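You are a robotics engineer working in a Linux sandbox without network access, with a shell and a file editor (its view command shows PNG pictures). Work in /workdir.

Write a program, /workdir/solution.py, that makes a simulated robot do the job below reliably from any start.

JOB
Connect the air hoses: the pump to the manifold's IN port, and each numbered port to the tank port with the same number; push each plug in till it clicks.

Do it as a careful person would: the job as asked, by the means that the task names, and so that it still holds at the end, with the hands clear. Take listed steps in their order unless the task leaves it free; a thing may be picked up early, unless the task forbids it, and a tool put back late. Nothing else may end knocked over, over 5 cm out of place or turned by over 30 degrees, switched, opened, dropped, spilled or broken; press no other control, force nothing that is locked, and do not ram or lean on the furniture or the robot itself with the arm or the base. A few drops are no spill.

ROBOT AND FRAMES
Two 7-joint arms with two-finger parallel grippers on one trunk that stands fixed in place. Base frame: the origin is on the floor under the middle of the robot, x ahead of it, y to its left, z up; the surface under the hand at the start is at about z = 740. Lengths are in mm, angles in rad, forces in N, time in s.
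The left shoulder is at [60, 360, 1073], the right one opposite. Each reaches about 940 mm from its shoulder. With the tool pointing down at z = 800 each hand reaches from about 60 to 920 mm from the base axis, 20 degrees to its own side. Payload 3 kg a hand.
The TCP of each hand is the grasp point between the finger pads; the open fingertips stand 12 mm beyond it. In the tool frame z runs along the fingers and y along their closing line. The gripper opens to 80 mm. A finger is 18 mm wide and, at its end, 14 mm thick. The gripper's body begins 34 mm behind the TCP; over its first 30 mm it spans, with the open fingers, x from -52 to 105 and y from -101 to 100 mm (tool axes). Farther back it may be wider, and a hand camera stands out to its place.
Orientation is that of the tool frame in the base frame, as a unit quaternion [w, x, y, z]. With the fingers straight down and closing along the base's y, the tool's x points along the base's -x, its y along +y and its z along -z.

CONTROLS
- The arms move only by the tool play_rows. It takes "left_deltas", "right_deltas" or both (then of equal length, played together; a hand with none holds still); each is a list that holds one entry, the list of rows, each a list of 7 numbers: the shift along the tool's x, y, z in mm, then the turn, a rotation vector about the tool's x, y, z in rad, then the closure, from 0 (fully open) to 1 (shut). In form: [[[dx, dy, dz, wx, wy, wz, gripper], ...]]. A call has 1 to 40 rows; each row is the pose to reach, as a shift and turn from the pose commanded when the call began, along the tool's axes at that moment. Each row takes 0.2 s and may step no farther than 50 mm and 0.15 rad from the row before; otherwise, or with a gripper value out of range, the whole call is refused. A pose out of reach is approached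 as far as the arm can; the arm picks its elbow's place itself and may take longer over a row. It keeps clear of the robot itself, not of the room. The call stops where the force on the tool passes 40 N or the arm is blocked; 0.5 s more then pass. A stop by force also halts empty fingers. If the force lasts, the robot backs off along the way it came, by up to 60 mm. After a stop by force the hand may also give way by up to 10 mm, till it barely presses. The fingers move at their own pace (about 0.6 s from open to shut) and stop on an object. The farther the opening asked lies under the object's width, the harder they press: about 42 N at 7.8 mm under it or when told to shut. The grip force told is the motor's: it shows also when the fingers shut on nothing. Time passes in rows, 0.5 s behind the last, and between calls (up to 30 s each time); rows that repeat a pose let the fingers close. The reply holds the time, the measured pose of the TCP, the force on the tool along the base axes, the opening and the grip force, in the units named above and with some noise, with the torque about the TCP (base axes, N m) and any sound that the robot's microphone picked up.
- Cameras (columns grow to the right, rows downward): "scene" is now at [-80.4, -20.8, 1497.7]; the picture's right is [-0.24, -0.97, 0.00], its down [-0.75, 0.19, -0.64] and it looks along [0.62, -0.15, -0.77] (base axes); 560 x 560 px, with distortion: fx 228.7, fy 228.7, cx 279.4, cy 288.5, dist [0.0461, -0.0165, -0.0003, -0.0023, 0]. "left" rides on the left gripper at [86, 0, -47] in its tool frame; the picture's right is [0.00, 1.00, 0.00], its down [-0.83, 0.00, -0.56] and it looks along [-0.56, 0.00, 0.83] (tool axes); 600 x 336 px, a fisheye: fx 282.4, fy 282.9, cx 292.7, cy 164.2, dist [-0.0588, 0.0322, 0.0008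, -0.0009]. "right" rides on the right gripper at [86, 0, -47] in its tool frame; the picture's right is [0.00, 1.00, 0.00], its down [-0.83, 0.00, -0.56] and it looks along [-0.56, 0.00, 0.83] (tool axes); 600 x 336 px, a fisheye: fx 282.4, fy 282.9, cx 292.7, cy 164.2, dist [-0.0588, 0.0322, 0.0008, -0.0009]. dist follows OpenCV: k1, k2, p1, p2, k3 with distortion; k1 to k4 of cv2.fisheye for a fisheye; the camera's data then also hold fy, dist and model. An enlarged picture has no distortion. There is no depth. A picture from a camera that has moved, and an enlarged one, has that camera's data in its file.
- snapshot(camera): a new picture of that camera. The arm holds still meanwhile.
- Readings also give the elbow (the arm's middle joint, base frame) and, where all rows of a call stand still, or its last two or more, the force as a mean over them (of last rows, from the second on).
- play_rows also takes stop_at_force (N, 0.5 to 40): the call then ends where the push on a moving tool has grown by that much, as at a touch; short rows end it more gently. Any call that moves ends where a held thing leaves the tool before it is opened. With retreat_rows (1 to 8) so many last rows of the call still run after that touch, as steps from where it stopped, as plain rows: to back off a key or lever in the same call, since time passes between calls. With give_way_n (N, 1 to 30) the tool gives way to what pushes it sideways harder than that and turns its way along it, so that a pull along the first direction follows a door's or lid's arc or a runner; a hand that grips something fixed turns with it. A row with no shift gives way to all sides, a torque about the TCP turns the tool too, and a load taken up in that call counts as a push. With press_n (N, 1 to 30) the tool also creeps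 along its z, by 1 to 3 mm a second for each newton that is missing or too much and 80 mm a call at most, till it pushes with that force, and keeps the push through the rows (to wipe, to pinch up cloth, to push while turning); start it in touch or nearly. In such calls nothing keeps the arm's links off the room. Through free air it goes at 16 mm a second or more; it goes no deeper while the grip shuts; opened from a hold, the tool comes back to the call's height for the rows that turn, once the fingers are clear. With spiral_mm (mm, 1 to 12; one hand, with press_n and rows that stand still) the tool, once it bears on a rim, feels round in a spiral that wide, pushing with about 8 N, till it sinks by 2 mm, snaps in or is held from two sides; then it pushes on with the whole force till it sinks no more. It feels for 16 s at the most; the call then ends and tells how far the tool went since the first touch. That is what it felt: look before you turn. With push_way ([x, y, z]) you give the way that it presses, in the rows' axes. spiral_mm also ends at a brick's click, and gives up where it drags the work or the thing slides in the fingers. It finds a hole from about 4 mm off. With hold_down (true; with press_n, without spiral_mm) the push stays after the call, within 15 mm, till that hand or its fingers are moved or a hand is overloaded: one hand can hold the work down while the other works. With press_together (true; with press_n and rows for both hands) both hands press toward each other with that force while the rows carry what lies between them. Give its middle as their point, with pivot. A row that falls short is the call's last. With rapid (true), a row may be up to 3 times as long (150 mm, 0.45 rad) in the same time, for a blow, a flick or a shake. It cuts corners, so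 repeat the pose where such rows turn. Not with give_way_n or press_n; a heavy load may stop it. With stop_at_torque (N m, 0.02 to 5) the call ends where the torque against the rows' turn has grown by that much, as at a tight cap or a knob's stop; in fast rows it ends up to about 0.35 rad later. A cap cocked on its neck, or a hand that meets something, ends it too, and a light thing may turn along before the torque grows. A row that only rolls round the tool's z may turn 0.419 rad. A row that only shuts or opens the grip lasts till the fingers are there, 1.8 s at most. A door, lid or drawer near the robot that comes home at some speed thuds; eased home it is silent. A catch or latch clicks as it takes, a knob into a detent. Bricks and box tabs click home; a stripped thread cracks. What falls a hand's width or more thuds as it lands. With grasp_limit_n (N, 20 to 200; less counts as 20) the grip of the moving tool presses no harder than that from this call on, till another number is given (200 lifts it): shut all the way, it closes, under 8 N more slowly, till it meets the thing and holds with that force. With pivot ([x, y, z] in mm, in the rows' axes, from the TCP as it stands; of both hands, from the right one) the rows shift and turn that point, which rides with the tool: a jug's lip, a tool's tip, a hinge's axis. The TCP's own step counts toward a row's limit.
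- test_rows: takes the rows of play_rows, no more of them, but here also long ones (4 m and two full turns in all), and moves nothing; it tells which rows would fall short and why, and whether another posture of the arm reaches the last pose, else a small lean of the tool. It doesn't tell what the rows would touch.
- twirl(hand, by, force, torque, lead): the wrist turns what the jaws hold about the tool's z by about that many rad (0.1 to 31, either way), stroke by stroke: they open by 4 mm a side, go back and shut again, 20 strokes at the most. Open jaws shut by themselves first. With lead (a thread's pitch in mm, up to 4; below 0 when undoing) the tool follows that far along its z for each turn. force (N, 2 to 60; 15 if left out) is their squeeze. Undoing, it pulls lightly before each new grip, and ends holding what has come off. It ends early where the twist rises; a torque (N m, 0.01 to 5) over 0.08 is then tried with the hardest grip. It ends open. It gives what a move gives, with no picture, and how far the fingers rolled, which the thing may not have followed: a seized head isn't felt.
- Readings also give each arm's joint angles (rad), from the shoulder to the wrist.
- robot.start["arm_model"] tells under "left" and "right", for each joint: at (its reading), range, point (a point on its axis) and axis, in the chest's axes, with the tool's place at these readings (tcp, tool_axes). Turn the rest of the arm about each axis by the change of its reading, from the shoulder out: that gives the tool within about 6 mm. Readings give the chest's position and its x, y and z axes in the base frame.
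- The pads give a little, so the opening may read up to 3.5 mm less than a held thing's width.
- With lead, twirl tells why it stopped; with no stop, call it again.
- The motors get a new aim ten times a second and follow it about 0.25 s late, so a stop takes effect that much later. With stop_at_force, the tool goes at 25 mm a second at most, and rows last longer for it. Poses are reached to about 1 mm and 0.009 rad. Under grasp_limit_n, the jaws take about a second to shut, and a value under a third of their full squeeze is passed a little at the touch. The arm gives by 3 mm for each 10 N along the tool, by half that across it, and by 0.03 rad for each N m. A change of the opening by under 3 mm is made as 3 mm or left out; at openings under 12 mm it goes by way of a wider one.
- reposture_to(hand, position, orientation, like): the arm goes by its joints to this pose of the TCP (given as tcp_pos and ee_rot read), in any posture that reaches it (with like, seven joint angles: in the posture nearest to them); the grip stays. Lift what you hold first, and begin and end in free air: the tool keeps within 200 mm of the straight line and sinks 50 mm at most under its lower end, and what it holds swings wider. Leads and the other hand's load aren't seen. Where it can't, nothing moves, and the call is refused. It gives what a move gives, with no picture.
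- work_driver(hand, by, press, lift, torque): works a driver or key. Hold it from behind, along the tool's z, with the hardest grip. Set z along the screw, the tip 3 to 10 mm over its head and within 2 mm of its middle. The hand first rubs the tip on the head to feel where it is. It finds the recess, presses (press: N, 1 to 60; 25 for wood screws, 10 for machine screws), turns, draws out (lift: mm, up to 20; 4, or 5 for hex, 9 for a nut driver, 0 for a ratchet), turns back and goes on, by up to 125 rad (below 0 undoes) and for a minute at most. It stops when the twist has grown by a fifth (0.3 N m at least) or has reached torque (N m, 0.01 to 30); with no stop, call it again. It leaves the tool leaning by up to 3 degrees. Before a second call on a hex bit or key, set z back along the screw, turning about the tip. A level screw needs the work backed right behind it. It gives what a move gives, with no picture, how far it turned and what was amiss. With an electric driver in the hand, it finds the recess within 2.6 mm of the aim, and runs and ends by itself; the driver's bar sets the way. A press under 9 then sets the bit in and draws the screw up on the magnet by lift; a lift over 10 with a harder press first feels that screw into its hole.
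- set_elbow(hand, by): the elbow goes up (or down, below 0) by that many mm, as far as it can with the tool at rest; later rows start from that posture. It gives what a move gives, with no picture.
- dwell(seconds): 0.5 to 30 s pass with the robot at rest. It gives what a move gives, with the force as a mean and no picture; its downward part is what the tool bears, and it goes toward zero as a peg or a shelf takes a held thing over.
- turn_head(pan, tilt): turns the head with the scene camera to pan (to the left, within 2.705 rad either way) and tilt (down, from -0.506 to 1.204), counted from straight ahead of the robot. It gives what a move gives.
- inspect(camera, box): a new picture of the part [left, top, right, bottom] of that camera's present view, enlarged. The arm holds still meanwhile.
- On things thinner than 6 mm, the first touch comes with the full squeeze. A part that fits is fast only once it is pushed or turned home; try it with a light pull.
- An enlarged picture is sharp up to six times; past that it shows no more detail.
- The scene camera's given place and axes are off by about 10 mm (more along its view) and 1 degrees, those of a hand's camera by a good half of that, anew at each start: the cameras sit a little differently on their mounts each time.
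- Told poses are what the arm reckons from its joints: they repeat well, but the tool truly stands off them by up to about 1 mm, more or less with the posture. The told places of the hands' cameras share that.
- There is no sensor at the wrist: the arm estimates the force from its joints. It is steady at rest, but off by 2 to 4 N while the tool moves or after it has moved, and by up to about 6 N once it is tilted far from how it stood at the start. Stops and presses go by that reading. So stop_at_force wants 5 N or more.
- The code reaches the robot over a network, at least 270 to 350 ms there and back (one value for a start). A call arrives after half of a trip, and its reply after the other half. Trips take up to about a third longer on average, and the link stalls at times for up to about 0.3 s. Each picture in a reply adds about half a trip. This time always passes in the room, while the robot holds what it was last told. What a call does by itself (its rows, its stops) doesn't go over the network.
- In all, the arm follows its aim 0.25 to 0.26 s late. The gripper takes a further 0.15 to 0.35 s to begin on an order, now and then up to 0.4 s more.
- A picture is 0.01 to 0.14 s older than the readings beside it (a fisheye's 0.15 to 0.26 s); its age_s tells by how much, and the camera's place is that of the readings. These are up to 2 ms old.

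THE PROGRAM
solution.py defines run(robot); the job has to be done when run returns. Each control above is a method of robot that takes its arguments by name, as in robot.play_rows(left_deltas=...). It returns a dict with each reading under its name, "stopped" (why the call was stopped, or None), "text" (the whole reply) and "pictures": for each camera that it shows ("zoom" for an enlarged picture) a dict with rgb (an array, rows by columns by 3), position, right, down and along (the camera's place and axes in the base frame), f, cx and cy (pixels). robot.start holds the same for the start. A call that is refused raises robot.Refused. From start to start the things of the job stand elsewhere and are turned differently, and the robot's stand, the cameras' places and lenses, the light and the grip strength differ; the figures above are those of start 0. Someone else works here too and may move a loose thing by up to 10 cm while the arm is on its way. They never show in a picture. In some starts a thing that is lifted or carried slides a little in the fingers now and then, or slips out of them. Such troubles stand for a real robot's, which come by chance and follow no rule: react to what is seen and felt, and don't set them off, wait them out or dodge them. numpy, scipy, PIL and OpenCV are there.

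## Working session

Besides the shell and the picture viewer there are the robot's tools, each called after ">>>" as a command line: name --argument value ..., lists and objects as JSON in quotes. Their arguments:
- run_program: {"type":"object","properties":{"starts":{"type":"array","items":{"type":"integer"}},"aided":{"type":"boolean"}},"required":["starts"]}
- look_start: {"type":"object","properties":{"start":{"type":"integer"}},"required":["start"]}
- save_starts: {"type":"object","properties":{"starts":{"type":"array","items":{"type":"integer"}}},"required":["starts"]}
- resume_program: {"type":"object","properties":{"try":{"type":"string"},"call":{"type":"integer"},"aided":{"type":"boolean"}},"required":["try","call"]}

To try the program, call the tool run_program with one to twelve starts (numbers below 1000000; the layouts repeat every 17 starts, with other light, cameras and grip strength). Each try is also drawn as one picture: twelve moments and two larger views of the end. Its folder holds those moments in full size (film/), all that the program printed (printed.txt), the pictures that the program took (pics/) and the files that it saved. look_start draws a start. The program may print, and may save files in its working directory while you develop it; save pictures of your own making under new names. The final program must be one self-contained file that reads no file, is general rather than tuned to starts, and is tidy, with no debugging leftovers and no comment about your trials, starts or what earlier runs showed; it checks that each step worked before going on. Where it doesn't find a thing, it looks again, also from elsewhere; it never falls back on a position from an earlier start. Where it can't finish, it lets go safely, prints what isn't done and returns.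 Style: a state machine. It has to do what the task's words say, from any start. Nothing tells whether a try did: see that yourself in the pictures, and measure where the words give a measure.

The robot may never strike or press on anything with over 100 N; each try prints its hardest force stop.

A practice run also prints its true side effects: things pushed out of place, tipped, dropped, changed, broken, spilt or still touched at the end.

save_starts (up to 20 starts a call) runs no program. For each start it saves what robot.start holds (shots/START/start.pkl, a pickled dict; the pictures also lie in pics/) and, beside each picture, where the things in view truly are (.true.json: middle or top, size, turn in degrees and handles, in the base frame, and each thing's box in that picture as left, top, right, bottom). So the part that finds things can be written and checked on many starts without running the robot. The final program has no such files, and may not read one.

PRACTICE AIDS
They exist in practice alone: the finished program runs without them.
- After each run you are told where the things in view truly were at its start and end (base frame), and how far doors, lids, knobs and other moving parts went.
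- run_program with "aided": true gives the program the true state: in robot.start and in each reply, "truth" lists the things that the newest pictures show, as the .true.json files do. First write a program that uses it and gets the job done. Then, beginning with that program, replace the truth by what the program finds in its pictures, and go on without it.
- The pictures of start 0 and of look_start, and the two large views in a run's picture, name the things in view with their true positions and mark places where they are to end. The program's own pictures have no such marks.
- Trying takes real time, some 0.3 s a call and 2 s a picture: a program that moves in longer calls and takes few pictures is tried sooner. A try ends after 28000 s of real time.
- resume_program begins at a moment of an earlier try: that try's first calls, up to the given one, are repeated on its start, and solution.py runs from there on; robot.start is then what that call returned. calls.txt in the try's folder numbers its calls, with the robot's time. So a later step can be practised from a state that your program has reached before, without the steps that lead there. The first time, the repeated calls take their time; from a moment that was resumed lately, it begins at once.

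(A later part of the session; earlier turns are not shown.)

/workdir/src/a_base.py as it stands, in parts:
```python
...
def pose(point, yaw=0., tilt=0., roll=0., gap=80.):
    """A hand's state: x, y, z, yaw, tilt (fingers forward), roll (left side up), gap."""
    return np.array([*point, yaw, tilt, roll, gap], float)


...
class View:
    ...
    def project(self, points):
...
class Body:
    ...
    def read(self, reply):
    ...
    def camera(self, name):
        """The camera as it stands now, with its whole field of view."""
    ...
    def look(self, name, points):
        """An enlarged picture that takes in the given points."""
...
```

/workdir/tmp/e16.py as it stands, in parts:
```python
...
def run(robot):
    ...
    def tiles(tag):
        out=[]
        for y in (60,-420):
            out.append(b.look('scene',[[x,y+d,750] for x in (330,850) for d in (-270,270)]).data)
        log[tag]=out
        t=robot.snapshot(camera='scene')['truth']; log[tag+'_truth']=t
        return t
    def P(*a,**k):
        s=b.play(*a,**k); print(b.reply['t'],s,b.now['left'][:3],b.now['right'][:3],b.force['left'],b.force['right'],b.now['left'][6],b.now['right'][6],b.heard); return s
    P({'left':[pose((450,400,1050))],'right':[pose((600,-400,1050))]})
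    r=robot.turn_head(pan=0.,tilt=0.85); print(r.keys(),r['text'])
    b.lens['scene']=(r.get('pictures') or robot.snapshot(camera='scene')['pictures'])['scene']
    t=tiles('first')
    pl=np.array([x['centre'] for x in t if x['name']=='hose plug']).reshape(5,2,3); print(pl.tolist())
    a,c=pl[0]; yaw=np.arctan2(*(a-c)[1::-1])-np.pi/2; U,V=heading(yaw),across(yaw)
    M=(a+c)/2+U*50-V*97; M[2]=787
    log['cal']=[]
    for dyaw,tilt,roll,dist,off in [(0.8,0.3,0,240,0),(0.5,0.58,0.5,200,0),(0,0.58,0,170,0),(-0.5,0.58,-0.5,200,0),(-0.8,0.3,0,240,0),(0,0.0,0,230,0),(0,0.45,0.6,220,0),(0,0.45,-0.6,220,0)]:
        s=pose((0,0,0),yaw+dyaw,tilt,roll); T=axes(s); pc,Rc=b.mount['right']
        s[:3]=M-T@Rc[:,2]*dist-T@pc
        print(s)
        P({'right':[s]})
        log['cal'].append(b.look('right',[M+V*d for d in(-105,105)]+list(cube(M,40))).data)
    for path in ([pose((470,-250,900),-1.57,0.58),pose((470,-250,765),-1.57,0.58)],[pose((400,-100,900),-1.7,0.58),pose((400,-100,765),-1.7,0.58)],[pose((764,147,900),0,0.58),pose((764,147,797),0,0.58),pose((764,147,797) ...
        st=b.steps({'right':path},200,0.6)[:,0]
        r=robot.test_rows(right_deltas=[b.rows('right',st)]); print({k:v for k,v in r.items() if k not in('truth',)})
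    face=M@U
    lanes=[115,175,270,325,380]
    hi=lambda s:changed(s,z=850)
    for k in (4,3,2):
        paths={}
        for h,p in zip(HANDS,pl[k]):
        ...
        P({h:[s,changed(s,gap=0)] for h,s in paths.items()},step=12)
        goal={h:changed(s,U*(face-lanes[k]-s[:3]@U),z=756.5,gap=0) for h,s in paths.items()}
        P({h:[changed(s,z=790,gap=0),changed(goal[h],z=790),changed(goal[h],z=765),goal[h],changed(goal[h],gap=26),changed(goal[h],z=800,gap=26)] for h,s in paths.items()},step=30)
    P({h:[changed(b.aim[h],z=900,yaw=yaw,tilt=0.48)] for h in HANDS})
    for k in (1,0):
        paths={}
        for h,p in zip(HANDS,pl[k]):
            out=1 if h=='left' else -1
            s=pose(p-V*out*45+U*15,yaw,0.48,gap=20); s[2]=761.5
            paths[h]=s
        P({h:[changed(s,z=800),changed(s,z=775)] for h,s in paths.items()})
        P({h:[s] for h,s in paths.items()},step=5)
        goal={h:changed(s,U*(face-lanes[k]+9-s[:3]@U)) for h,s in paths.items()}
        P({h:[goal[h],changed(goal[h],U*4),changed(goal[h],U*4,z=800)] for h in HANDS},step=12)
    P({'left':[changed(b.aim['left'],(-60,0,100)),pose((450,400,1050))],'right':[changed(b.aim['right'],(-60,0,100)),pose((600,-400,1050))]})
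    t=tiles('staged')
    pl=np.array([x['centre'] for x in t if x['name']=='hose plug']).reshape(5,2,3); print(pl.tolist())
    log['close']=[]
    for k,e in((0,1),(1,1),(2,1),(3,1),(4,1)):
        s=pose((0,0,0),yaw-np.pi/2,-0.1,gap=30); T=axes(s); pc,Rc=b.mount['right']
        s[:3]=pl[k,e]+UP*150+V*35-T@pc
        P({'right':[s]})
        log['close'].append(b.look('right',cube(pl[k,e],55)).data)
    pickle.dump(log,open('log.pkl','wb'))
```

View /workdir/tmp/a.png

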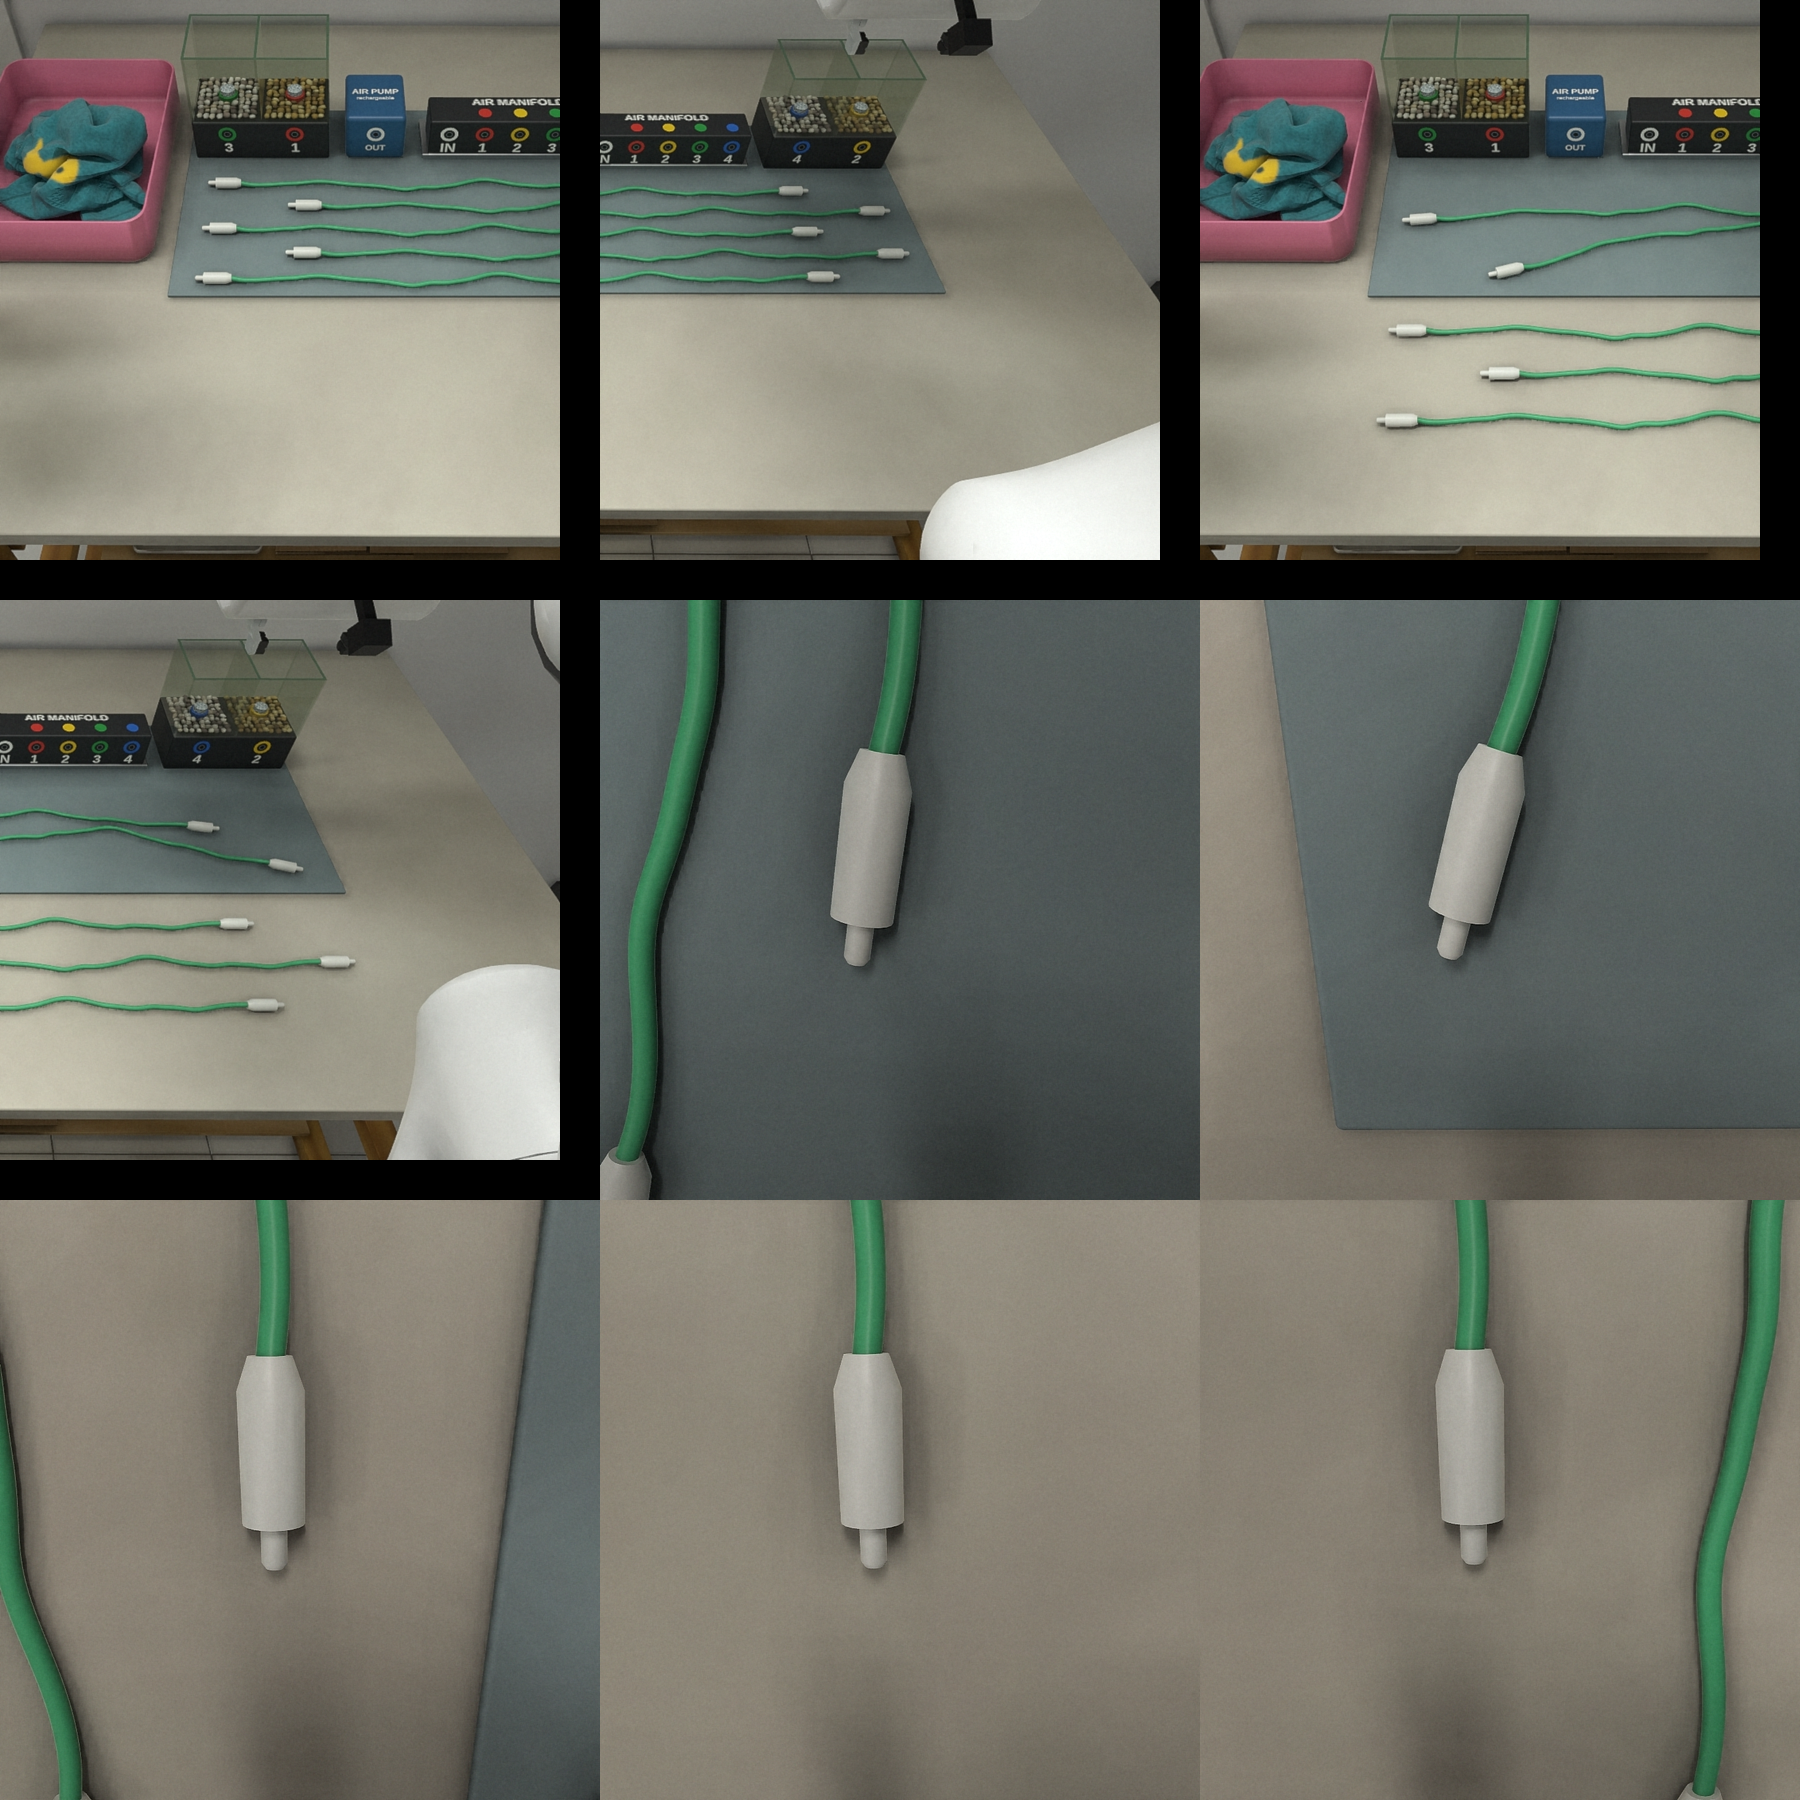

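View /workdir/tmp/b.png

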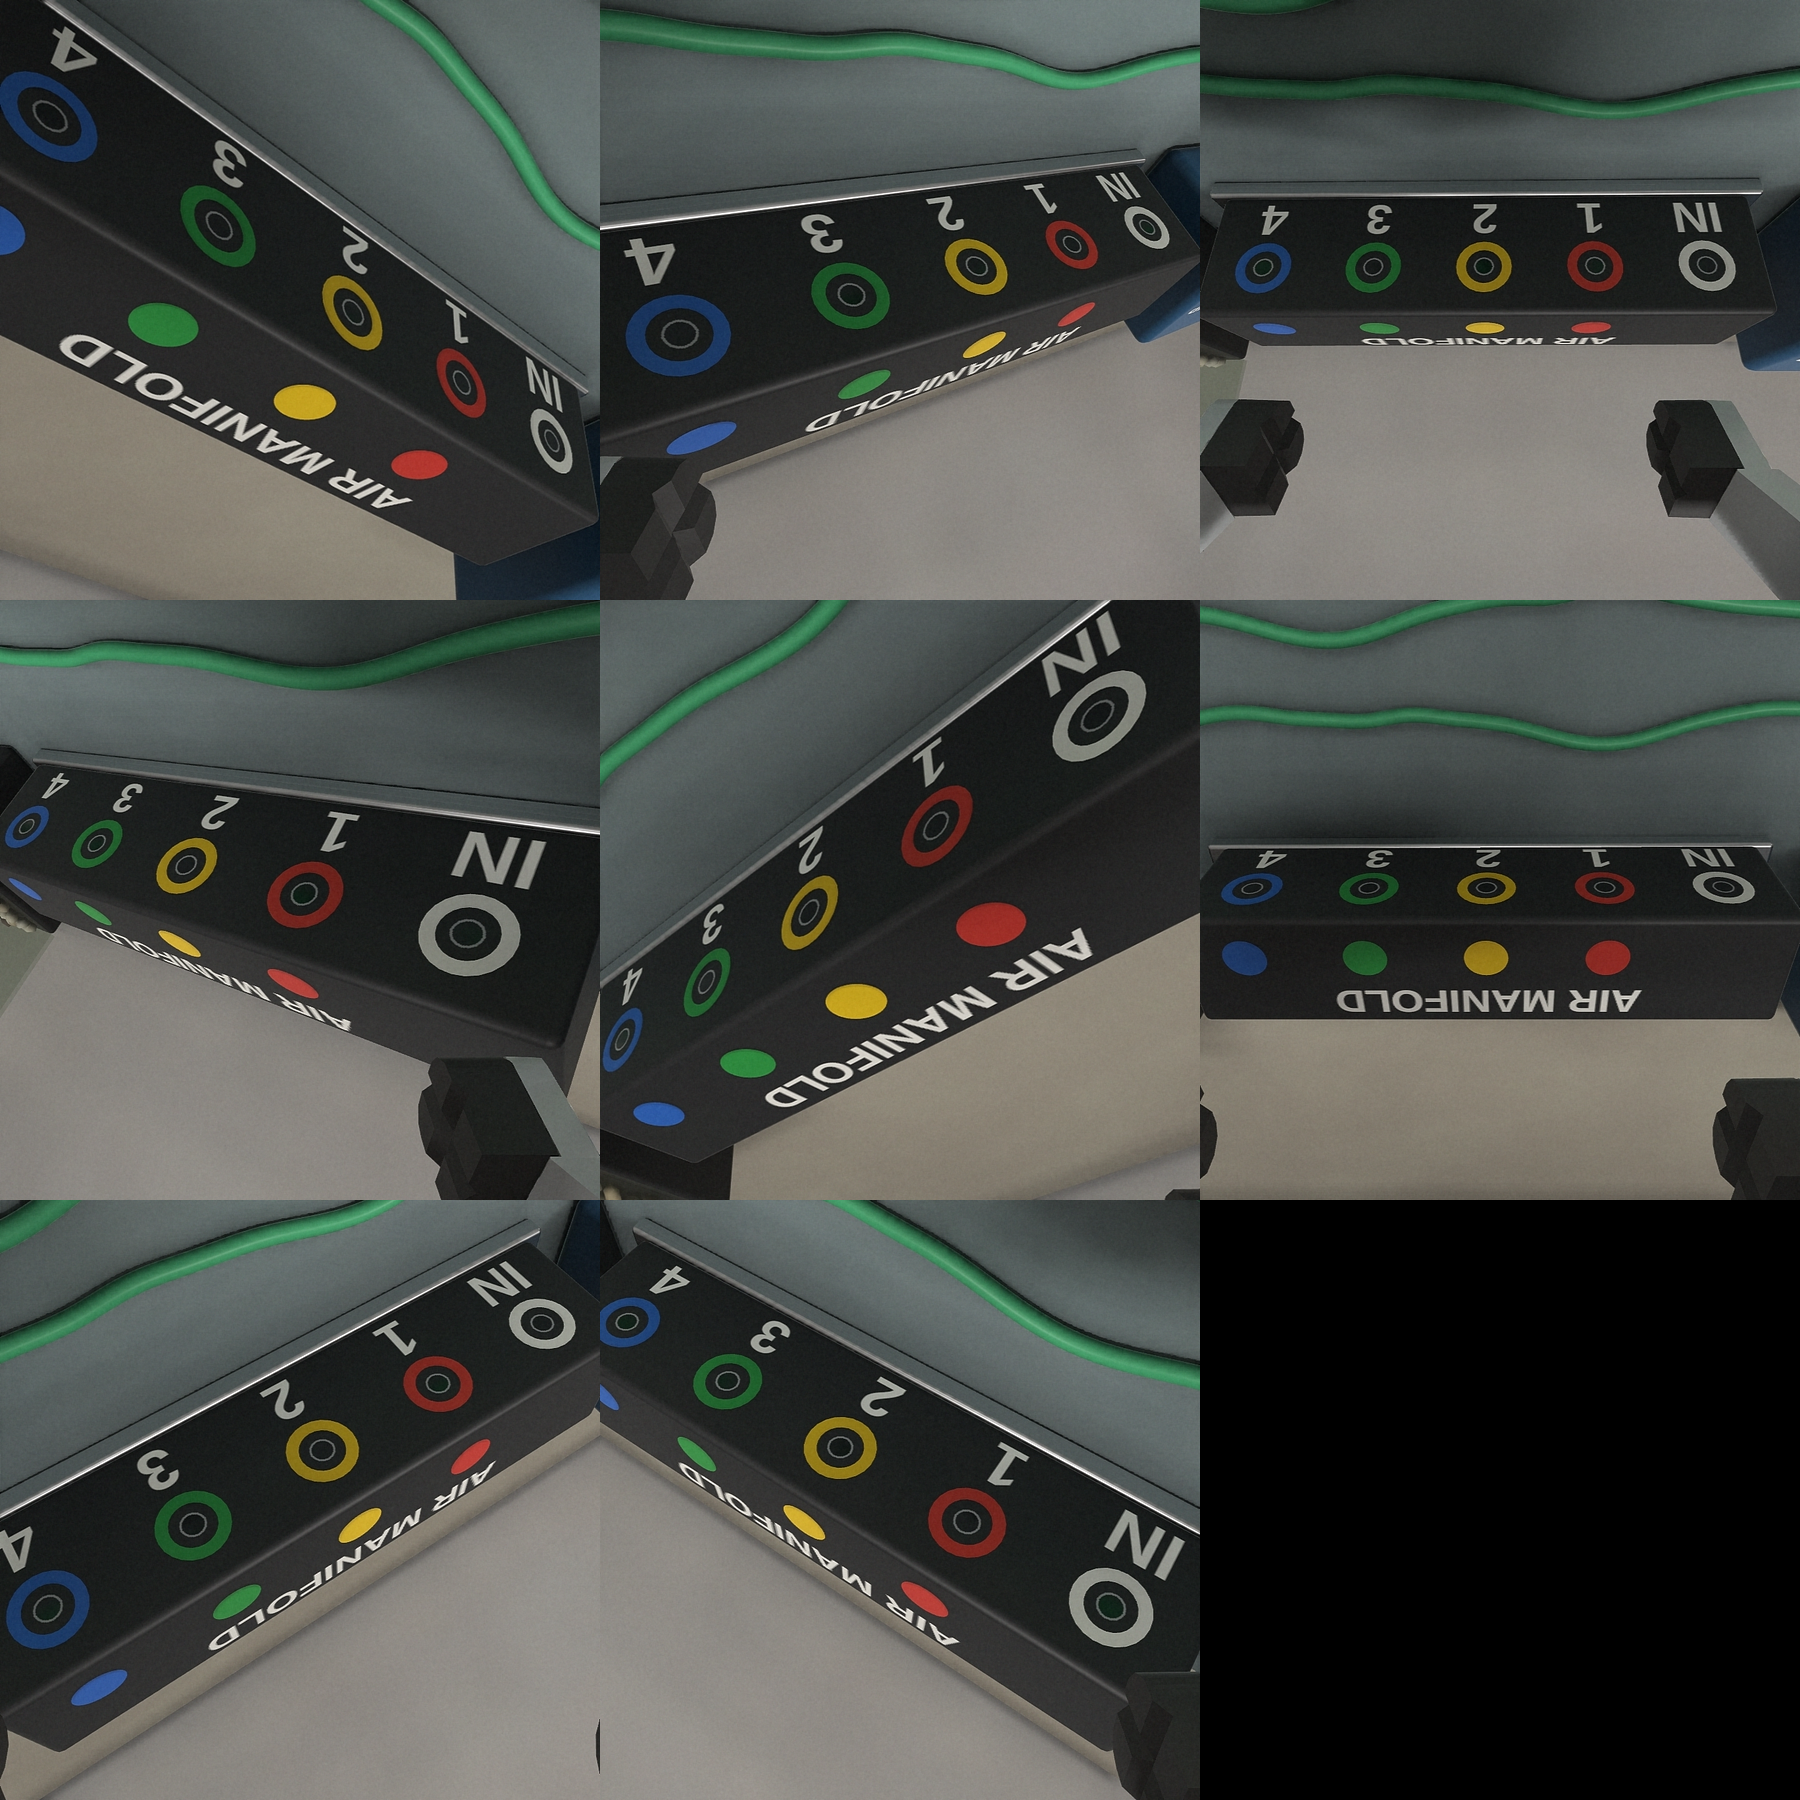

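```bash
cd /workdir; python3 - <<'E'
s=open('tmp/e16.py').read()
s=s.replace("""        for y in (60,-420):
            out.append(b.look('scene',[[x,y+d,750] for x in (330,850) for d in (-270,270)]).data)
""","""        px=b.camera('scene').project([[x,y,750] for x in (310,880) for y in (-660,260)])
        lo,hi=px.min(0),px.max(0); side=hi[1]-lo[1]
        for u in np.linspace(lo[0],hi[0]-side,3):
            out.append(robot.inspect(camera='scene',box=[int(u),int(lo[1]),int(u)+int(side),int(lo[1])+int(side)])['pictures']['zoom'])
""")
s=s.replace("s=pose(p-V*out*45+U*15,yaw,0.48,gap=20)","s=pose(p-V*out*100+U*17,yaw,0.48,gap=80)")
s=s.replace("""    for path in ([pose((470,-250,900),-1.57,0.58),pose((470,-250,765),-1.57,0.58)],[pose((400,-100,900),-1.7,0.58),pose((400,-100,765),-1.7,0.58)],""","""    for path in ([pose((400,0,900),-2.3,0.58),pose((400,0,765),-2.3,0.58)],[pose((700,140,900),-1.57,0.58),pose((700,140,765),-1.57,0.58)],""")
s=s.replace("for k,e in((0,1),(1,1),(2,1),(3,1),(4,1)):","for k,e in((0,1),(1,1),(3,1),(4,1)):")
s=s.replace("[(0.8,0.3,0,240,0),(0.5,0.58,0.5,200,0),(0,0.58,0,170,0),(-0.5,0.58,-0.5,200,0),(-0.8,0.3,0,240,0),(0,0.0,0,230,0),(0,0.45,0.6,220,0),(0,0.45,-0.6,220,0)]","[(0.8,0.3,0,240,0),(0.5,0.58,0.5,200,0),(0,0.45,0.6,220,0),(0,0.58,0,170,0),(0,0.0,0,230,0),(0,0.45,-0.6,220,0),(-0.5,0.58,-0.5,200,0),(-0.8,0.3,0,240,0)]")
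s=s.replace("print(r.keys(),r['text'])","pass")
s=s.replace("print(b.reply['t'],s,","s and print(b.reply['t'],s,").replace("        print(s)\n","")
open('tmp/e17.py','w').write(s)
E
cat src/a_base.py tmp/e17.py > solution.py
```

```text
(no output)
```

>>> run_program --starts '[2,7,8,10,3,14]' --aided true

```text
start 2: the program ran to its end; ended at 100 s after 57 calls; force stops 0; side effects: none; picture: runs/017_start2/film.png
truly, at the start (base frame, mm): green air hose middle [727.0, -130.0, 748.0]; hose plug middle [727.0, 140.0, 751.0], turned -101.0 degrees; hose plug middle [727.0, -399.0, 751.0], turned -6.0 degrees; green air hose middle [689.0, -230.0, 748.0]; hose plug middle [689.0, 40.0, 751.0], turned -95.0 degrees; hose plug middle [689.0, -499.0, 751.0], turned -5.0 degrees; green air hose middle [651.0, -130.0, 748.0]; hose plug middle [651.0, 140.0, 751.0], turned -129.0 degrees; hose plug middle [651.0, -399.0, 751.0], turned -4.0 degrees; green air hose middle [613.0, -230.0, 748.0]; hose plug middle [613.0, 40.0, 751.0], turned -30.0 degrees; hose plug middle [613.0, -499.0, 751.0], turned -5.0 degrees; green air hose middle [575.0, -130.0, 748.0]; hose plug middle [575.0, 140.0, 751.0], turned -30.0 degrees; hose plug middle [575.0, -399.0, 751.0], turned -5.0 degrees; green and red twin tank middle [822.0, 95.0, 822.0], turned -90.0 degrees
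truly, at the end (base frame, mm): green air hose middle [671.0, -129.0, 748.0]; hose plug middle [673.0, 139.0, 752.0], turned -9.0 degrees; hose plug middle [670.0, -397.0, 751.0], turned -166.0 degrees; green air hose middle [609.0, -230.0, 748.0]; hose plug middle [613.0, 39.0, 752.0], turned -10.0 degrees; hose plug middle [608.0, -499.0, 752.0], turned -16.0 degrees; green air hose middle [506.0, -130.0, 743.0]; hose plug middle [507.0, 139.0, 747.0], turned -175.0 degrees; hose plug middle [507.0, -399.0, 747.0], turned -4.0 degrees; green air hose middle [452.0, -229.0, 743.0]; hose plug middle [452.0, 40.0, 746.0], turned -179.0 degrees; hose plug middle [452.0, -498.0, 747.0], turned -4.0 degrees; green air hose middle [397.0, -130.0, 743.0]; hose plug middle [396.0, 140.0, 746.0], turned -179.0 degrees; hose plug middle [398.0, -399.0, 747.0], turned -3.0 degrees; teal t-shirt middle [761.0, 329.0, 774.0], its own corners (two of the hem, then the upper outer ends) [[773.0, 297.0, 752.0], [779.0, 323.0, 745.0], [847.0, 388.0, 745.0], [662.0, 302.0, 746.0]], the middle of its top edge [744.0, 373.0, 746.0], 21% lying open
[[[727.0, 140.0, 751.0], [727.0, -399.0, 751.0]], [[689.0, 40.0, 751.0], [689.0, -499.0, 751.0]], [[651.0, 140.0, 751.0], [651.0, -399.0, 751.0]], [[613.0, 40.0, 751.0], [613.0, -499.0, 751.0]], [[575.0, 140.0, 751.0], [575.0, -399.0, 751.0]]]
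{'stopped': None, 'text': 'right hand would fall short: row 3, 4 (row 3: joint 2, 7 at its end (1 is at the shoulder); short by 37.0 mm and 0.157 rad; another posture of the arm reaches the last pose)', 'right hand would fall short': 'row 3, 4 (row 3: joint 2, 7 at its end (1 is at the shoulder); short by 37.0 mm and 0.157 rad; another posture of the arm reaches the last pose)', 'pictures': {}}
{'stopped': None, 'text': 'right hand would fall short: row 2, 3 (row 2: the arm is stretched; short by 88.0 mm and 0.244 rad; no clear posture reaches the last pose from here)', 'right hand would fall short': 'row 2, 3 (row 2: the arm is stretched; short by 88.0 mm and 0.244 rad; no clear posture reaches the last pose from here)', 'pictures': {}}
{'stopped': None, 'text': 'every row is in reach', 'every row is in reach': '', 'pictures': {}}
[[[673.0, 139.0, 752.0], [670.0, -397.0, 751.0]], [[613.0, 39.0, 752.0], [608.0, -499.0, 752.0]], [[507.0, 139.0, 747.0], [507.0, -399.0, 747.0]], [[452.0, 40.0, 746.0], [452.0, -498.0, 747.0]], [[396.0, 140.0, 746.0], [398.0, -399.0, 747.0]]]

start 7: the program ran to its end; ended at 100 s after 57 calls; force stops 0; side effects: none; picture: runs/017_start7/film.png
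truly, at the start (base frame, mm): green air hose middle [690.0, -127.0, 748.0]; hose plug middle [695.0, 142.0, 751.0], turned -165.0 degrees; hose plug middle [684.0, -396.0, 752.0], turned -34.0 degrees; green air hose middle [650.0, -226.0, 748.0]; hose plug middle [655.0, 43.0, 751.0], turned -165.0 degrees; hose plug middle [644.0, -495.0, 752.0], turned -34.0 degrees; green air hose middle [614.0, -125.0, 748.0]; hose plug middle [619.0, 144.0, 751.0], turned -165.0 degrees; hose plug middle [608.0, -395.0, 751.0], turned -10.0 degrees; green air hose middle [574.0, -225.0, 748.0]; hose plug middle [579.0, 45.0, 751.0], turned -158.0 degrees; hose plug middle [568.0, -494.0, 751.0], turned -11.0 degrees; green air hose middle [538.0, -124.0, 748.0]; hose plug middle [543.0, 145.0, 751.0], turned -156.0 degrees; hose plug middle [532.0, -393.0, 751.0], turned -11.0 degrees; green and red twin tank middle [789.0, 96.0, 822.0], turned -91.0 degrees
truly, at the end (base frame, mm): green air hose middle [630.0, -126.0, 748.0]; hose plug middle [641.0, 142.0, 752.0], turned -11.0 degrees; hose plug middle [626.0, -395.0, 752.0], turned -173.0 degrees; green air hose middle [569.0, -225.0, 748.0]; hose plug middle [580.0, 44.0, 752.0], turned -10.0 degrees; hose plug middle [564.0, -494.0, 752.0], turned -176.0 degrees; green air hose middle [468.0, -122.0, 743.0]; hose plug middle [474.0, 147.0, 747.0], turned -174.0 degrees; hose plug middle [462.0, -392.0, 747.0], turned -3.0 degrees; green air hose middle [413.0, -222.0, 743.0]; hose plug middle [417.0, 48.0, 747.0], turned -178.0 degrees; hose plug middle [407.0, -491.0, 747.0], turned -6.0 degrees; green air hose middle [360.0, -120.0, 743.0]; hose plug middle [364.0, 149.0, 747.0], turned -176.0 degrees; hose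 plug middle [354.0, -389.0, 747.0], turned -4.0 degrees; teal t-shirt middle [711.0, 329.0, 774.0], its own corners (two of the hem, then the upper outer ends) [[723.0, 297.0, 752.0], [729.0, 323.0, 745.0], [797.0, 388.0, 745.0], [612.0, 302.0, 746.0]], the middle of its top edge [694.0, 373.0, 746.0], 21% lying open
[[[695.0, 142.0, 751.0], [684.0, -396.0, 752.0]], [[655.0, 43.0, 751.0], [644.0, -495.0, 752.0]], [[619.0, 144.0, 751.0], [608.0, -395.0, 751.0]], [[579.0, 45.0, 751.0], [568.0, -494.0, 751.0]], [[543.0, 145.0, 751.0], [532.0, -393.0, 751.0]]]
{'stopped': None, 'text': 'right hand would fall short: row 3, 4 (row 3: joint 2, 7 at its end (1 is at the shoulder); short by 34.0 mm and 0.157 rad; another posture of the arm reaches the last pose)', 'right hand would fall short': 'row 3, 4 (row 3: joint 2, 7 at its end (1 is at the shoulder); short by 34.0 mm and 0.157 rad; another posture of the arm reaches the last pose)', 'pictures': {}}
{'stopped': None, 'text': 'right hand would fall short: row 2, 3 (row 2: the arm is stretched; short by 80.0 mm and 0.227 rad; no clear posture reaches the last pose from here)', 'right hand would fall short': 'row 2, 3 (row 2: the arm is stretched; short by 80.0 mm and 0.227 rad; no clear posture reaches the last pose from here)', 'pictures': {}}
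{'stopped': None, 'text': 'every row is in reach', 'every row is in reach': '', 'pictures': {}}
[[[641.0, 142.0, 752.0], [626.0, -395.0, 752.0]], [[580.0, 44.0, 752.0], [564.0, -494.0, 752.0]], [[474.0, 147.0, 747.0], [462.0, -392.0, 747.0]], [[417.0, 48.0, 747.0], [407.0, -491.0, 747.0]], [[364.0, 149.0, 747.0], [354.0, -389.0, 747.0]]]

start 8: the program ran to its end; ended at 98 s after 57 calls; force stops 0; side effects: none; picture: runs/017_start8/film.png
truly, at the start (base frame, mm): green air hose middle [680.0, -147.0, 748.0]; hose plug middle [672.0, 122.0, 751.0], turned -162.0 degrees; hose plug middle [689.0, -416.0, 752.0], turned -31.0 degrees; green air hose middle [646.0, -248.0, 748.0]; hose plug middle [637.0, 21.0, 751.0], turned -162.0 degrees; hose plug middle [654.0, -517.0, 752.0], turned -31.0 degrees; green air hose middle [604.0, -149.0, 748.0]; hose plug middle [596.0, 120.0, 751.0], turned -162.0 degrees; hose plug middle [613.0, -419.0, 751.0], turned -7.0 degrees; green air hose middle [570.0, -251.0, 748.0]; hose plug middle [561.0, 19.0, 751.0], turned -155.0 degrees; hose plug middle [578.0, -520.0, 751.0], turned -8.0 degrees; green air hose middle [528.0, -152.0, 748.0]; hose plug middle [520.0, 117.0, 751.0], turned -153.0 degrees; hose plug middle [537.0, -421.0, 751.0], turned -8.0 degrees; green and red twin tank middle [768.0, 81.0, 822.0], turned -88.0 degrees
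truly, at the end (base frame, mm): green air hose middle [621.0, -150.0, 748.0]; hose plug middle [618.0, 119.0, 752.0], turned -6.0 degrees; hose plug middle [628.0, -419.0, 752.0], turned -174.0 degrees; green air hose middle [564.0, -250.0, 748.0]; hose plug middle [561.0, 19.0, 752.0], turned -8.0 degrees; hose plug middle [573.0, -519.0, 751.0], turned -170.0 degrees; green air hose middle [460.0, -154.0, 743.0]; hose plug middle [452.0, 116.0, 746.0], turned -178.0 degrees; hose plug middle [469.0, -423.0, 747.0], turned -1.0 degrees; green air hose middle [408.0, -256.0, 743.0]; hose plug middle [400.0, 13.0, 746.0], turned -178.0 degrees; hose plug middle [417.0, -525.0, 747.0], turned -1.0 degrees; green air hose middle [352.0, -158.0, 743.0]; hose plug middle [341.0, 111.0, 747.0], turned -118.0 degrees; hose plug middle [359.0, -427.0, 747.0], turned -3.0 degrees; teal t-shirt middle [711.0, 329.0, 774.0], its own corners (two of the hem, then the upper outer ends) [[723.0, 297.0, 752.0], [729.0, 323.0, 745.0], [797.0, 388.0, 745.0], [612.0, 302.0, 746.0]], the middle of its top edge [694.0, 373.0, 746.0], 21% lying open
[[[672.0, 122.0, 751.0], [689.0, -416.0, 752.0]], [[637.0, 21.0, 751.0], [654.0, -517.0, 752.0]], [[596.0, 120.0, 751.0], [613.0, -419.0, 751.0]], [[561.0, 19.0, 751.0], [578.0, -520.0, 751.0]], [[520.0, 117.0, 751.0], [537.0, -421.0, 751.0]]]
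{'stopped': None, 'text': 'right hand would fall short: row 3, 4 (row 3: joint 2, 7 at its end (1 is at the shoulder); short by 33.0 mm and 0.157 rad; another posture of the arm reaches the last pose)', 'right hand would fall short': 'row 3, 4 (row 3: joint 2, 7 at its end (1 is at the shoulder); short by 33.0 mm and 0.157 rad; another posture of the arm reaches the last pose)', 'pictures': {}}
{'stopped': None, 'text': 'right hand would fall short: row 2, 3 (row 2: the arm is stretched; short by 79.0 mm and 0.209 rad; no clear posture reaches the last pose from here)', 'right hand would fall short': 'row 2, 3 (row 2: the arm is stretched; short by 79.0 mm and 0.209 rad; no clear posture reaches the last pose from here)', 'pictures': {}}
{'stopped': None, 'text': 'every row is in reach', 'every row is in reach': '', 'pictures': {}}
[[[618.0, 119.0, 752.0], [628.0, -419.0, 752.0]], [[561.0, 19.0, 752.0], [573.0, -519.0, 751.0]], [[452.0, 116.0, 746.0], [469.0, -423.0, 747.0]], [[400.0, 13.0, 746.0], [417.0, -525.0, 747.0]], [[341.0, 111.0, 747.0], [359.0, -427.0, 747.0]]]

start 10: the program ran to its end; ended at 107 s after 57 calls; force stops 1, the hardest at 40 N; side effects: none; picture: runs/017_start10/film.png
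truly, at the start (base frame, mm): green air hose middle [735.0, -242.0, 748.0]; hose plug middle [736.0, 28.0, 751.0], turned -164.0 degrees; hose plug middle [734.0, -511.0, 752.0], turned -33.0 degrees; green air hose middle [696.0, -341.0, 748.0]; hose plug middle [697.0, -72.0, 751.0], turned -164.0 degrees; hose plug middle [695.0, -611.0, 752.0], turned -33.0 degrees; green air hose middle [659.0, -241.0, 748.0]; hose plug middle [660.0, 28.0, 751.0], turned -164.0 degrees; hose plug middle [658.0, -511.0, 751.0], turned -9.0 degrees; green air hose middle [620.0, -341.0, 748.0]; hose plug middle [621.0, -72.0, 751.0], turned -157.0 degrees; hose plug middle [619.0, -610.0, 751.0], turned -10.0 degrees; green air hose middle [583.0, -241.0, 748.0]; hose plug middle [584.0, 28.0, 751.0], turned -155.0 degrees; hose plug middle [582.0, -510.0, 751.0], turned -10.0 degrees; teal t-shirt middle [761.0, 229.0, 774.0], its own corners (two of the hem, then the upper outer ends) [[773.0, 197.0, 752.0], [780.0, 223.0, 745.0], [848.0, 288.0, 745.0], [662.0, 202.0, 746.0]], the middle of its top edge [745.0, 273.0, 746.0], 21% lying open
truly, at the end (base frame, mm): green air hose middle [677.0, -242.0, 748.0]; hose plug middle [683.0, 27.0, 751.0], turned -10.0 degrees; hose plug middle [675.0, -511.0, 752.0], turned -7.0 degrees; green air hose middle [616.0, -342.0, 748.0]; hose plug middle [621.0, -73.0, 752.0], turned -10.0 degrees; hose plug middle [615.0, -611.0, 752.0], turned -175.0 degrees; green air hose middle [515.0, -241.0, 743.0]; hose plug middle [516.0, 28.0, 746.0], turned -180.0 degrees; hose plug middle [514.0, -511.0, 747.0], turned -2.0 degrees; green air hose middle [460.0, -341.0, 743.0]; hose plug middle [460.0, -72.0, 747.0], turned -152.0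 degrees; hose plug middle [459.0, -611.0, 747.0], turned -2.0 degrees; green air hose middle [406.0, -240.0, 743.0]; hose plug middle [406.0, 29.0, 747.0], turned -167.0 degrees; hose plug middle [405.0, -510.0, 747.0], turned -2.0 degrees; grey rubber mat middle [722.0, -292.0, 742.0], turned -90.0 degrees
[[[736.0, 28.0, 751.0], [734.0, -511.0, 752.0]], [[697.0, -72.0, 751.0], [695.0, -611.0, 752.0]], [[660.0, 28.0, 751.0], [658.0, -511.0, 751.0]], [[621.0, -72.0, 751.0], [619.0, -610.0, 751.0]], [[584.0, 28.0, 751.0], [582.0, -510.0, 751.0]]]
12.4 stopped in row 5 (right hand): the force on the tool passed its limit at 40 N (the readings are from after the stop); the commanded pose is now the measured one [ 450.3  398.8 1049.6] [ 725.5 -409.3  885. ] [ 0.2  1.4 -1.7] [ 0.4 -2.2 -1. ] 79.9 79.9 
{'stopped': None, 'text': 'right hand would fall short: row 3, 4 (row 3: joint 2, 7 at its end (1 is at the shoulder); short by 36.0 mm and 0.14 rad; another posture of the arm reaches the last pose)', 'right hand would fall short': 'row 3, 4 (row 3: joint 2, 7 at its end (1 is at the shoulder); short by 36.0 mm and 0.14 rad; another posture of the arm reaches the last pose)', 'pictures': {}}
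{'stopped': None, 'text': 'right hand would fall short: row 3, 4 (row 3: the arm is stretched; short by 93.0 mm and 0.175 rad; no clear posture reaches the last pose from here)', 'right hand would fall short': 'row 3, 4 (row 3: the arm is stretched; short by 93.0 mm and 0.175 rad; no clear posture reaches the last pose from here)', 'pictures': {}}
{'stopped': None, 'text': 'every row is in reach', 'every row is in reach': '', 'pictures': {}}
[[[683.0, 27.0, 751.0], [675.0, -511.0, 752.0]], [[621.0, -73.0, 752.0], [615.0, -611.0, 752.0]], [[516.0, 28.0, 746.0], [514.0, -511.0, 747.0]], [[460.0, -72.0, 747.0], [459.0, -611.0, 747.0]], [[406.0, 29.0, 747.0], [405.0, -510.0, 747.0]]]

start 3: the program ran to its end; ended at 103 s after 57 calls; force stops 0; side effects: none; picture: runs/017_start3/film.png
truly, at the start (base frame, mm): green air hose middle [680.0, -131.0, 748.0]; hose plug middle [688.0, 138.0, 751.0], turned -166.0 degrees; hose plug middle [672.0, -400.0, 752.0], turned -34.0 degrees; green air hose middle [639.0, -230.0, 748.0]; hose plug middle [647.0, 39.0, 751.0], turned -166.0 degrees; hose plug middle [631.0, -499.0, 752.0], turned -34.0 degrees; green air hose middle [604.0, -129.0, 748.0]; hose plug middle [612.0, 140.0, 751.0], turned -166.0 degrees; hose plug middle [596.0, -398.0, 751.0], turned -11.0 degrees; green air hose middle [563.0, -228.0, 748.0]; hose plug middle [571.0, 42.0, 751.0], turned -158.0 degrees; hose plug middle [555.0, -497.0, 751.0], turned -11.0 degrees; green air hose middle [528.0, -127.0, 748.0]; hose plug middle [536.0, 143.0, 751.0], turned -157.0 degrees; hose plug middle [520.0, -396.0, 751.0], turned -11.0 degrees; green and red twin tank middle [781.0, 91.0, 822.0], turned -92.0 degrees
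truly, at the end (base frame, mm): green air hose middle [623.0, -130.0, 748.0]; hose plug middle [635.0, 139.0, 752.0], turned -11.0 degrees; hose plug middle [613.0, -398.0, 752.0], turned -16.0 degrees; green air hose middle [558.0, -228.0, 748.0]; hose plug middle [571.0, 41.0, 752.0], turned -12.0 degrees; hose plug middle [549.0, -496.0, 752.0], turned -80.0 degrees; green air hose middle [460.0, -124.0, 743.0]; hose plug middle [468.0, 145.0, 747.0], turned -173.0 degrees; hose plug middle [452.0, -393.0, 747.0], turned -3.0 degrees; green air hose middle [400.0, -223.0, 743.0]; hose plug middle [409.0, 46.0, 746.0], turned 178.0 degrees; hose plug middle [394.0, -492.0, 747.0], turned -4.0 degrees; green air hose middle [350.0, -121.0, 743.0]; hose plug middle [357.0, 148.0, 747.0], turned -167.0 degrees; hose plug middle [342.0, -391.0, 747.0], turned -4.0 degrees; teal t-shirt middle [712.0, 329.0, 774.0], its own corners (two of the hem, then the upper outer ends) [[723.0, 297.0, 752.0], [730.0, 323.0, 745.0], [798.0, 387.0, 745.0], [612.0, 302.0, 746.0]], the middle of its top edge [695.0, 373.0, 746.0], 21% lying open
[[[688.0, 138.0, 751.0], [672.0, -400.0, 752.0]], [[647.0, 39.0, 751.0], [631.0, -499.0, 752.0]], [[612.0, 140.0, 751.0], [596.0, -398.0, 751.0]], [[571.0, 42.0, 751.0], [555.0, -497.0, 751.0]], [[536.0, 143.0, 751.0], [520.0, -396.0, 751.0]]]
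{'stopped': None, 'text': 'right hand would fall short: row 3, 4 (row 3: joint 2, 7 at its end (1 is at the shoulder); short by 33.0 mm and 0.157 rad; another posture of the arm reaches the last pose)', 'right hand would fall short': 'row 3, 4 (row 3: joint 2, 7 at its end (1 is at the shoulder); short by 33.0 mm and 0.157 rad; another posture of the arm reaches the last pose)', 'pictures': {}}
{'stopped': None, 'text': 'right hand would fall short: row 2, 3 (row 2: the arm is stretched; short by 80.0 mm and 0.209 rad; no clear posture reaches the last pose from here)', 'right hand would fall short': 'row 2, 3 (row 2: the arm is stretched; short by 80.0 mm and 0.209 rad; no clear posture reaches the last pose from here)', 'pictures': {}}
{'stopped': None, 'text': 'every row is in reach', 'every row is in reach': '', 'pictures': {}}
[[[635.0, 139.0, 752.0], [613.0, -398.0, 752.0]], [[571.0, 41.0, 752.0], [549.0, -496.0, 752.0]], [[468.0, 145.0, 747.0], [452.0, -393.0, 747.0]], [[409.0, 46.0, 746.0], [394.0, -492.0, 747.0]], [[357.0, 148.0, 747.0], [342.0, -391.0, 747.0]]]

start 14: the program ran to its end; ended at 99 s after 57 calls; force stops 0; side effects: none; picture: runs/017_start14/film.png
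truly, at the start (base frame, mm): green air hose middle [677.0, -130.0, 748.0]; hose plug middle [677.0, 140.0, 751.0], turned -101.0 degrees; hose plug middle [677.0, -399.0, 751.0], turned -6.0 degrees; green air hose middle [639.0, -230.0, 748.0]; hose plug middle [639.0, 40.0, 751.0], turned -95.0 degrees; hose plug middle [639.0, -499.0, 751.0], turned -5.0 degrees; green air hose middle [601.0, -130.0, 748.0]; hose plug middle [601.0, 140.0, 751.0], turned -129.0 degrees; hose plug middle [601.0, -399.0, 751.0], turned -4.0 degrees; green air hose middle [563.0, -230.0, 748.0]; hose plug middle [563.0, 39.0, 751.0], turned -30.0 degrees; hose plug middle [563.0, -499.0, 751.0], turned -5.0 degrees; green air hose middle [525.0, -130.0, 748.0]; hose plug middle [525.0, 139.0, 751.0], turned -30.0 degrees; hose plug middle [525.0, -399.0, 751.0], turned -5.0 degrees; blue and yellow twin tank middle [772.0, -455.0, 822.0], turned -90.0 degrees
truly, at the end (base frame, mm): green air hose middle [620.0, -130.0, 748.0]; hose plug middle [624.0, 139.0, 752.0], turned -8.0 degrees; hose plug middle [618.0, -399.0, 752.0], turned -177.0 degrees; green air hose middle [559.0, -230.0, 748.0]; hose plug middle [563.0, 39.0, 752.0], turned -9.0 degrees; hose plug middle [558.0, -498.0, 752.0], turned -175.0 degrees; green air hose middle [456.0, -130.0, 743.0]; hose plug middle [457.0, 140.0, 746.0], turned -180.0 degrees; hose plug middle [457.0, -399.0, 747.0], turned -3.0 degrees; green air hose middle [402.0, -230.0, 743.0]; hose plug middle [402.0, 40.0, 746.0], turned -180.0 degrees; hose plug middle [402.0, -499.0, 747.0], turned -4.0 degrees; green air hose middle [347.0, -129.0, 743.0]; hose plug middle [347.0, 141.0, 747.0], turned -179.0 degrees; hose plug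 middle [346.0, -398.0, 747.0], turned -3.0 degrees; teal t-shirt middle [711.0, 329.0, 774.0], its own corners (two of the hem, then the upper outer ends) [[723.0, 297.0, 752.0], [729.0, 323.0, 745.0], [797.0, 388.0, 745.0], [612.0, 302.0, 746.0]], the middle of its top edge [694.0, 373.0, 746.0], 21% lying open
[[[677.0, 140.0, 751.0], [677.0, -399.0, 751.0]], [[639.0, 40.0, 751.0], [639.0, -499.0, 751.0]], [[601.0, 140.0, 751.0], [601.0, -399.0, 751.0]], [[563.0, 39.0, 751.0], [563.0, -499.0, 751.0]], [[525.0, 139.0, 751.0], [525.0, -399.0, 751.0]]]
{'stopped': None, 'text': 'right hand would fall short: row 3, 4 (row 3: joint 2, 7 at its end (1 is at the shoulder); short by 33.0 mm and 0.157 rad; another posture of the arm reaches the last pose)', 'right hand would fall short': 'row 3, 4 (row 3: joint 2, 7 at its end (1 is at the shoulder); short by 33.0 mm and 0.157 rad; another posture of the arm reaches the last pose)', 'pictures': {}}
{'stopped': None, 'text': 'right hand would fall short: row 2, 3 (row 2: the arm is stretched; short by 79.0 mm and 0.209 rad; no clear posture reaches the last pose from here)', 'right hand would fall short': 'row 2, 3 (row 2: the arm is stretched; short by 79.0 mm and 0.209 rad; no clear posture reaches the last pose from here)', 'pictures': {}}
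{'stopped': None, 'text': 'every row is in reach', 'every row is in reach': '', 'pictures': {}}
[[[624.0, 139.0, 752.0], [618.0, -399.0, 752.0]], [[563.0, 39.0, 752.0], [558.0, -498.0, 752.0]], [[457.0, 140.0, 746.0], [457.0, -399.0, 747.0]], [[402.0, 40.0, 746.0], [402.0, -499.0, 747.0]], [[347.0, 141.0, 747.0], [346.0, -398.0, 747.0]]]
```

```bash
cd /workdir; ls runs
```

```text
002_start1
003_start0
004_start0
005_start0
006_start0
007_start0
008_start0
009_start0
010_start0
011_start0
012_start0
013_start0
014_start0
015_start0
016_start0
017_start10
017_start14
017_start2
017_start3
017_start7
017_start8
```

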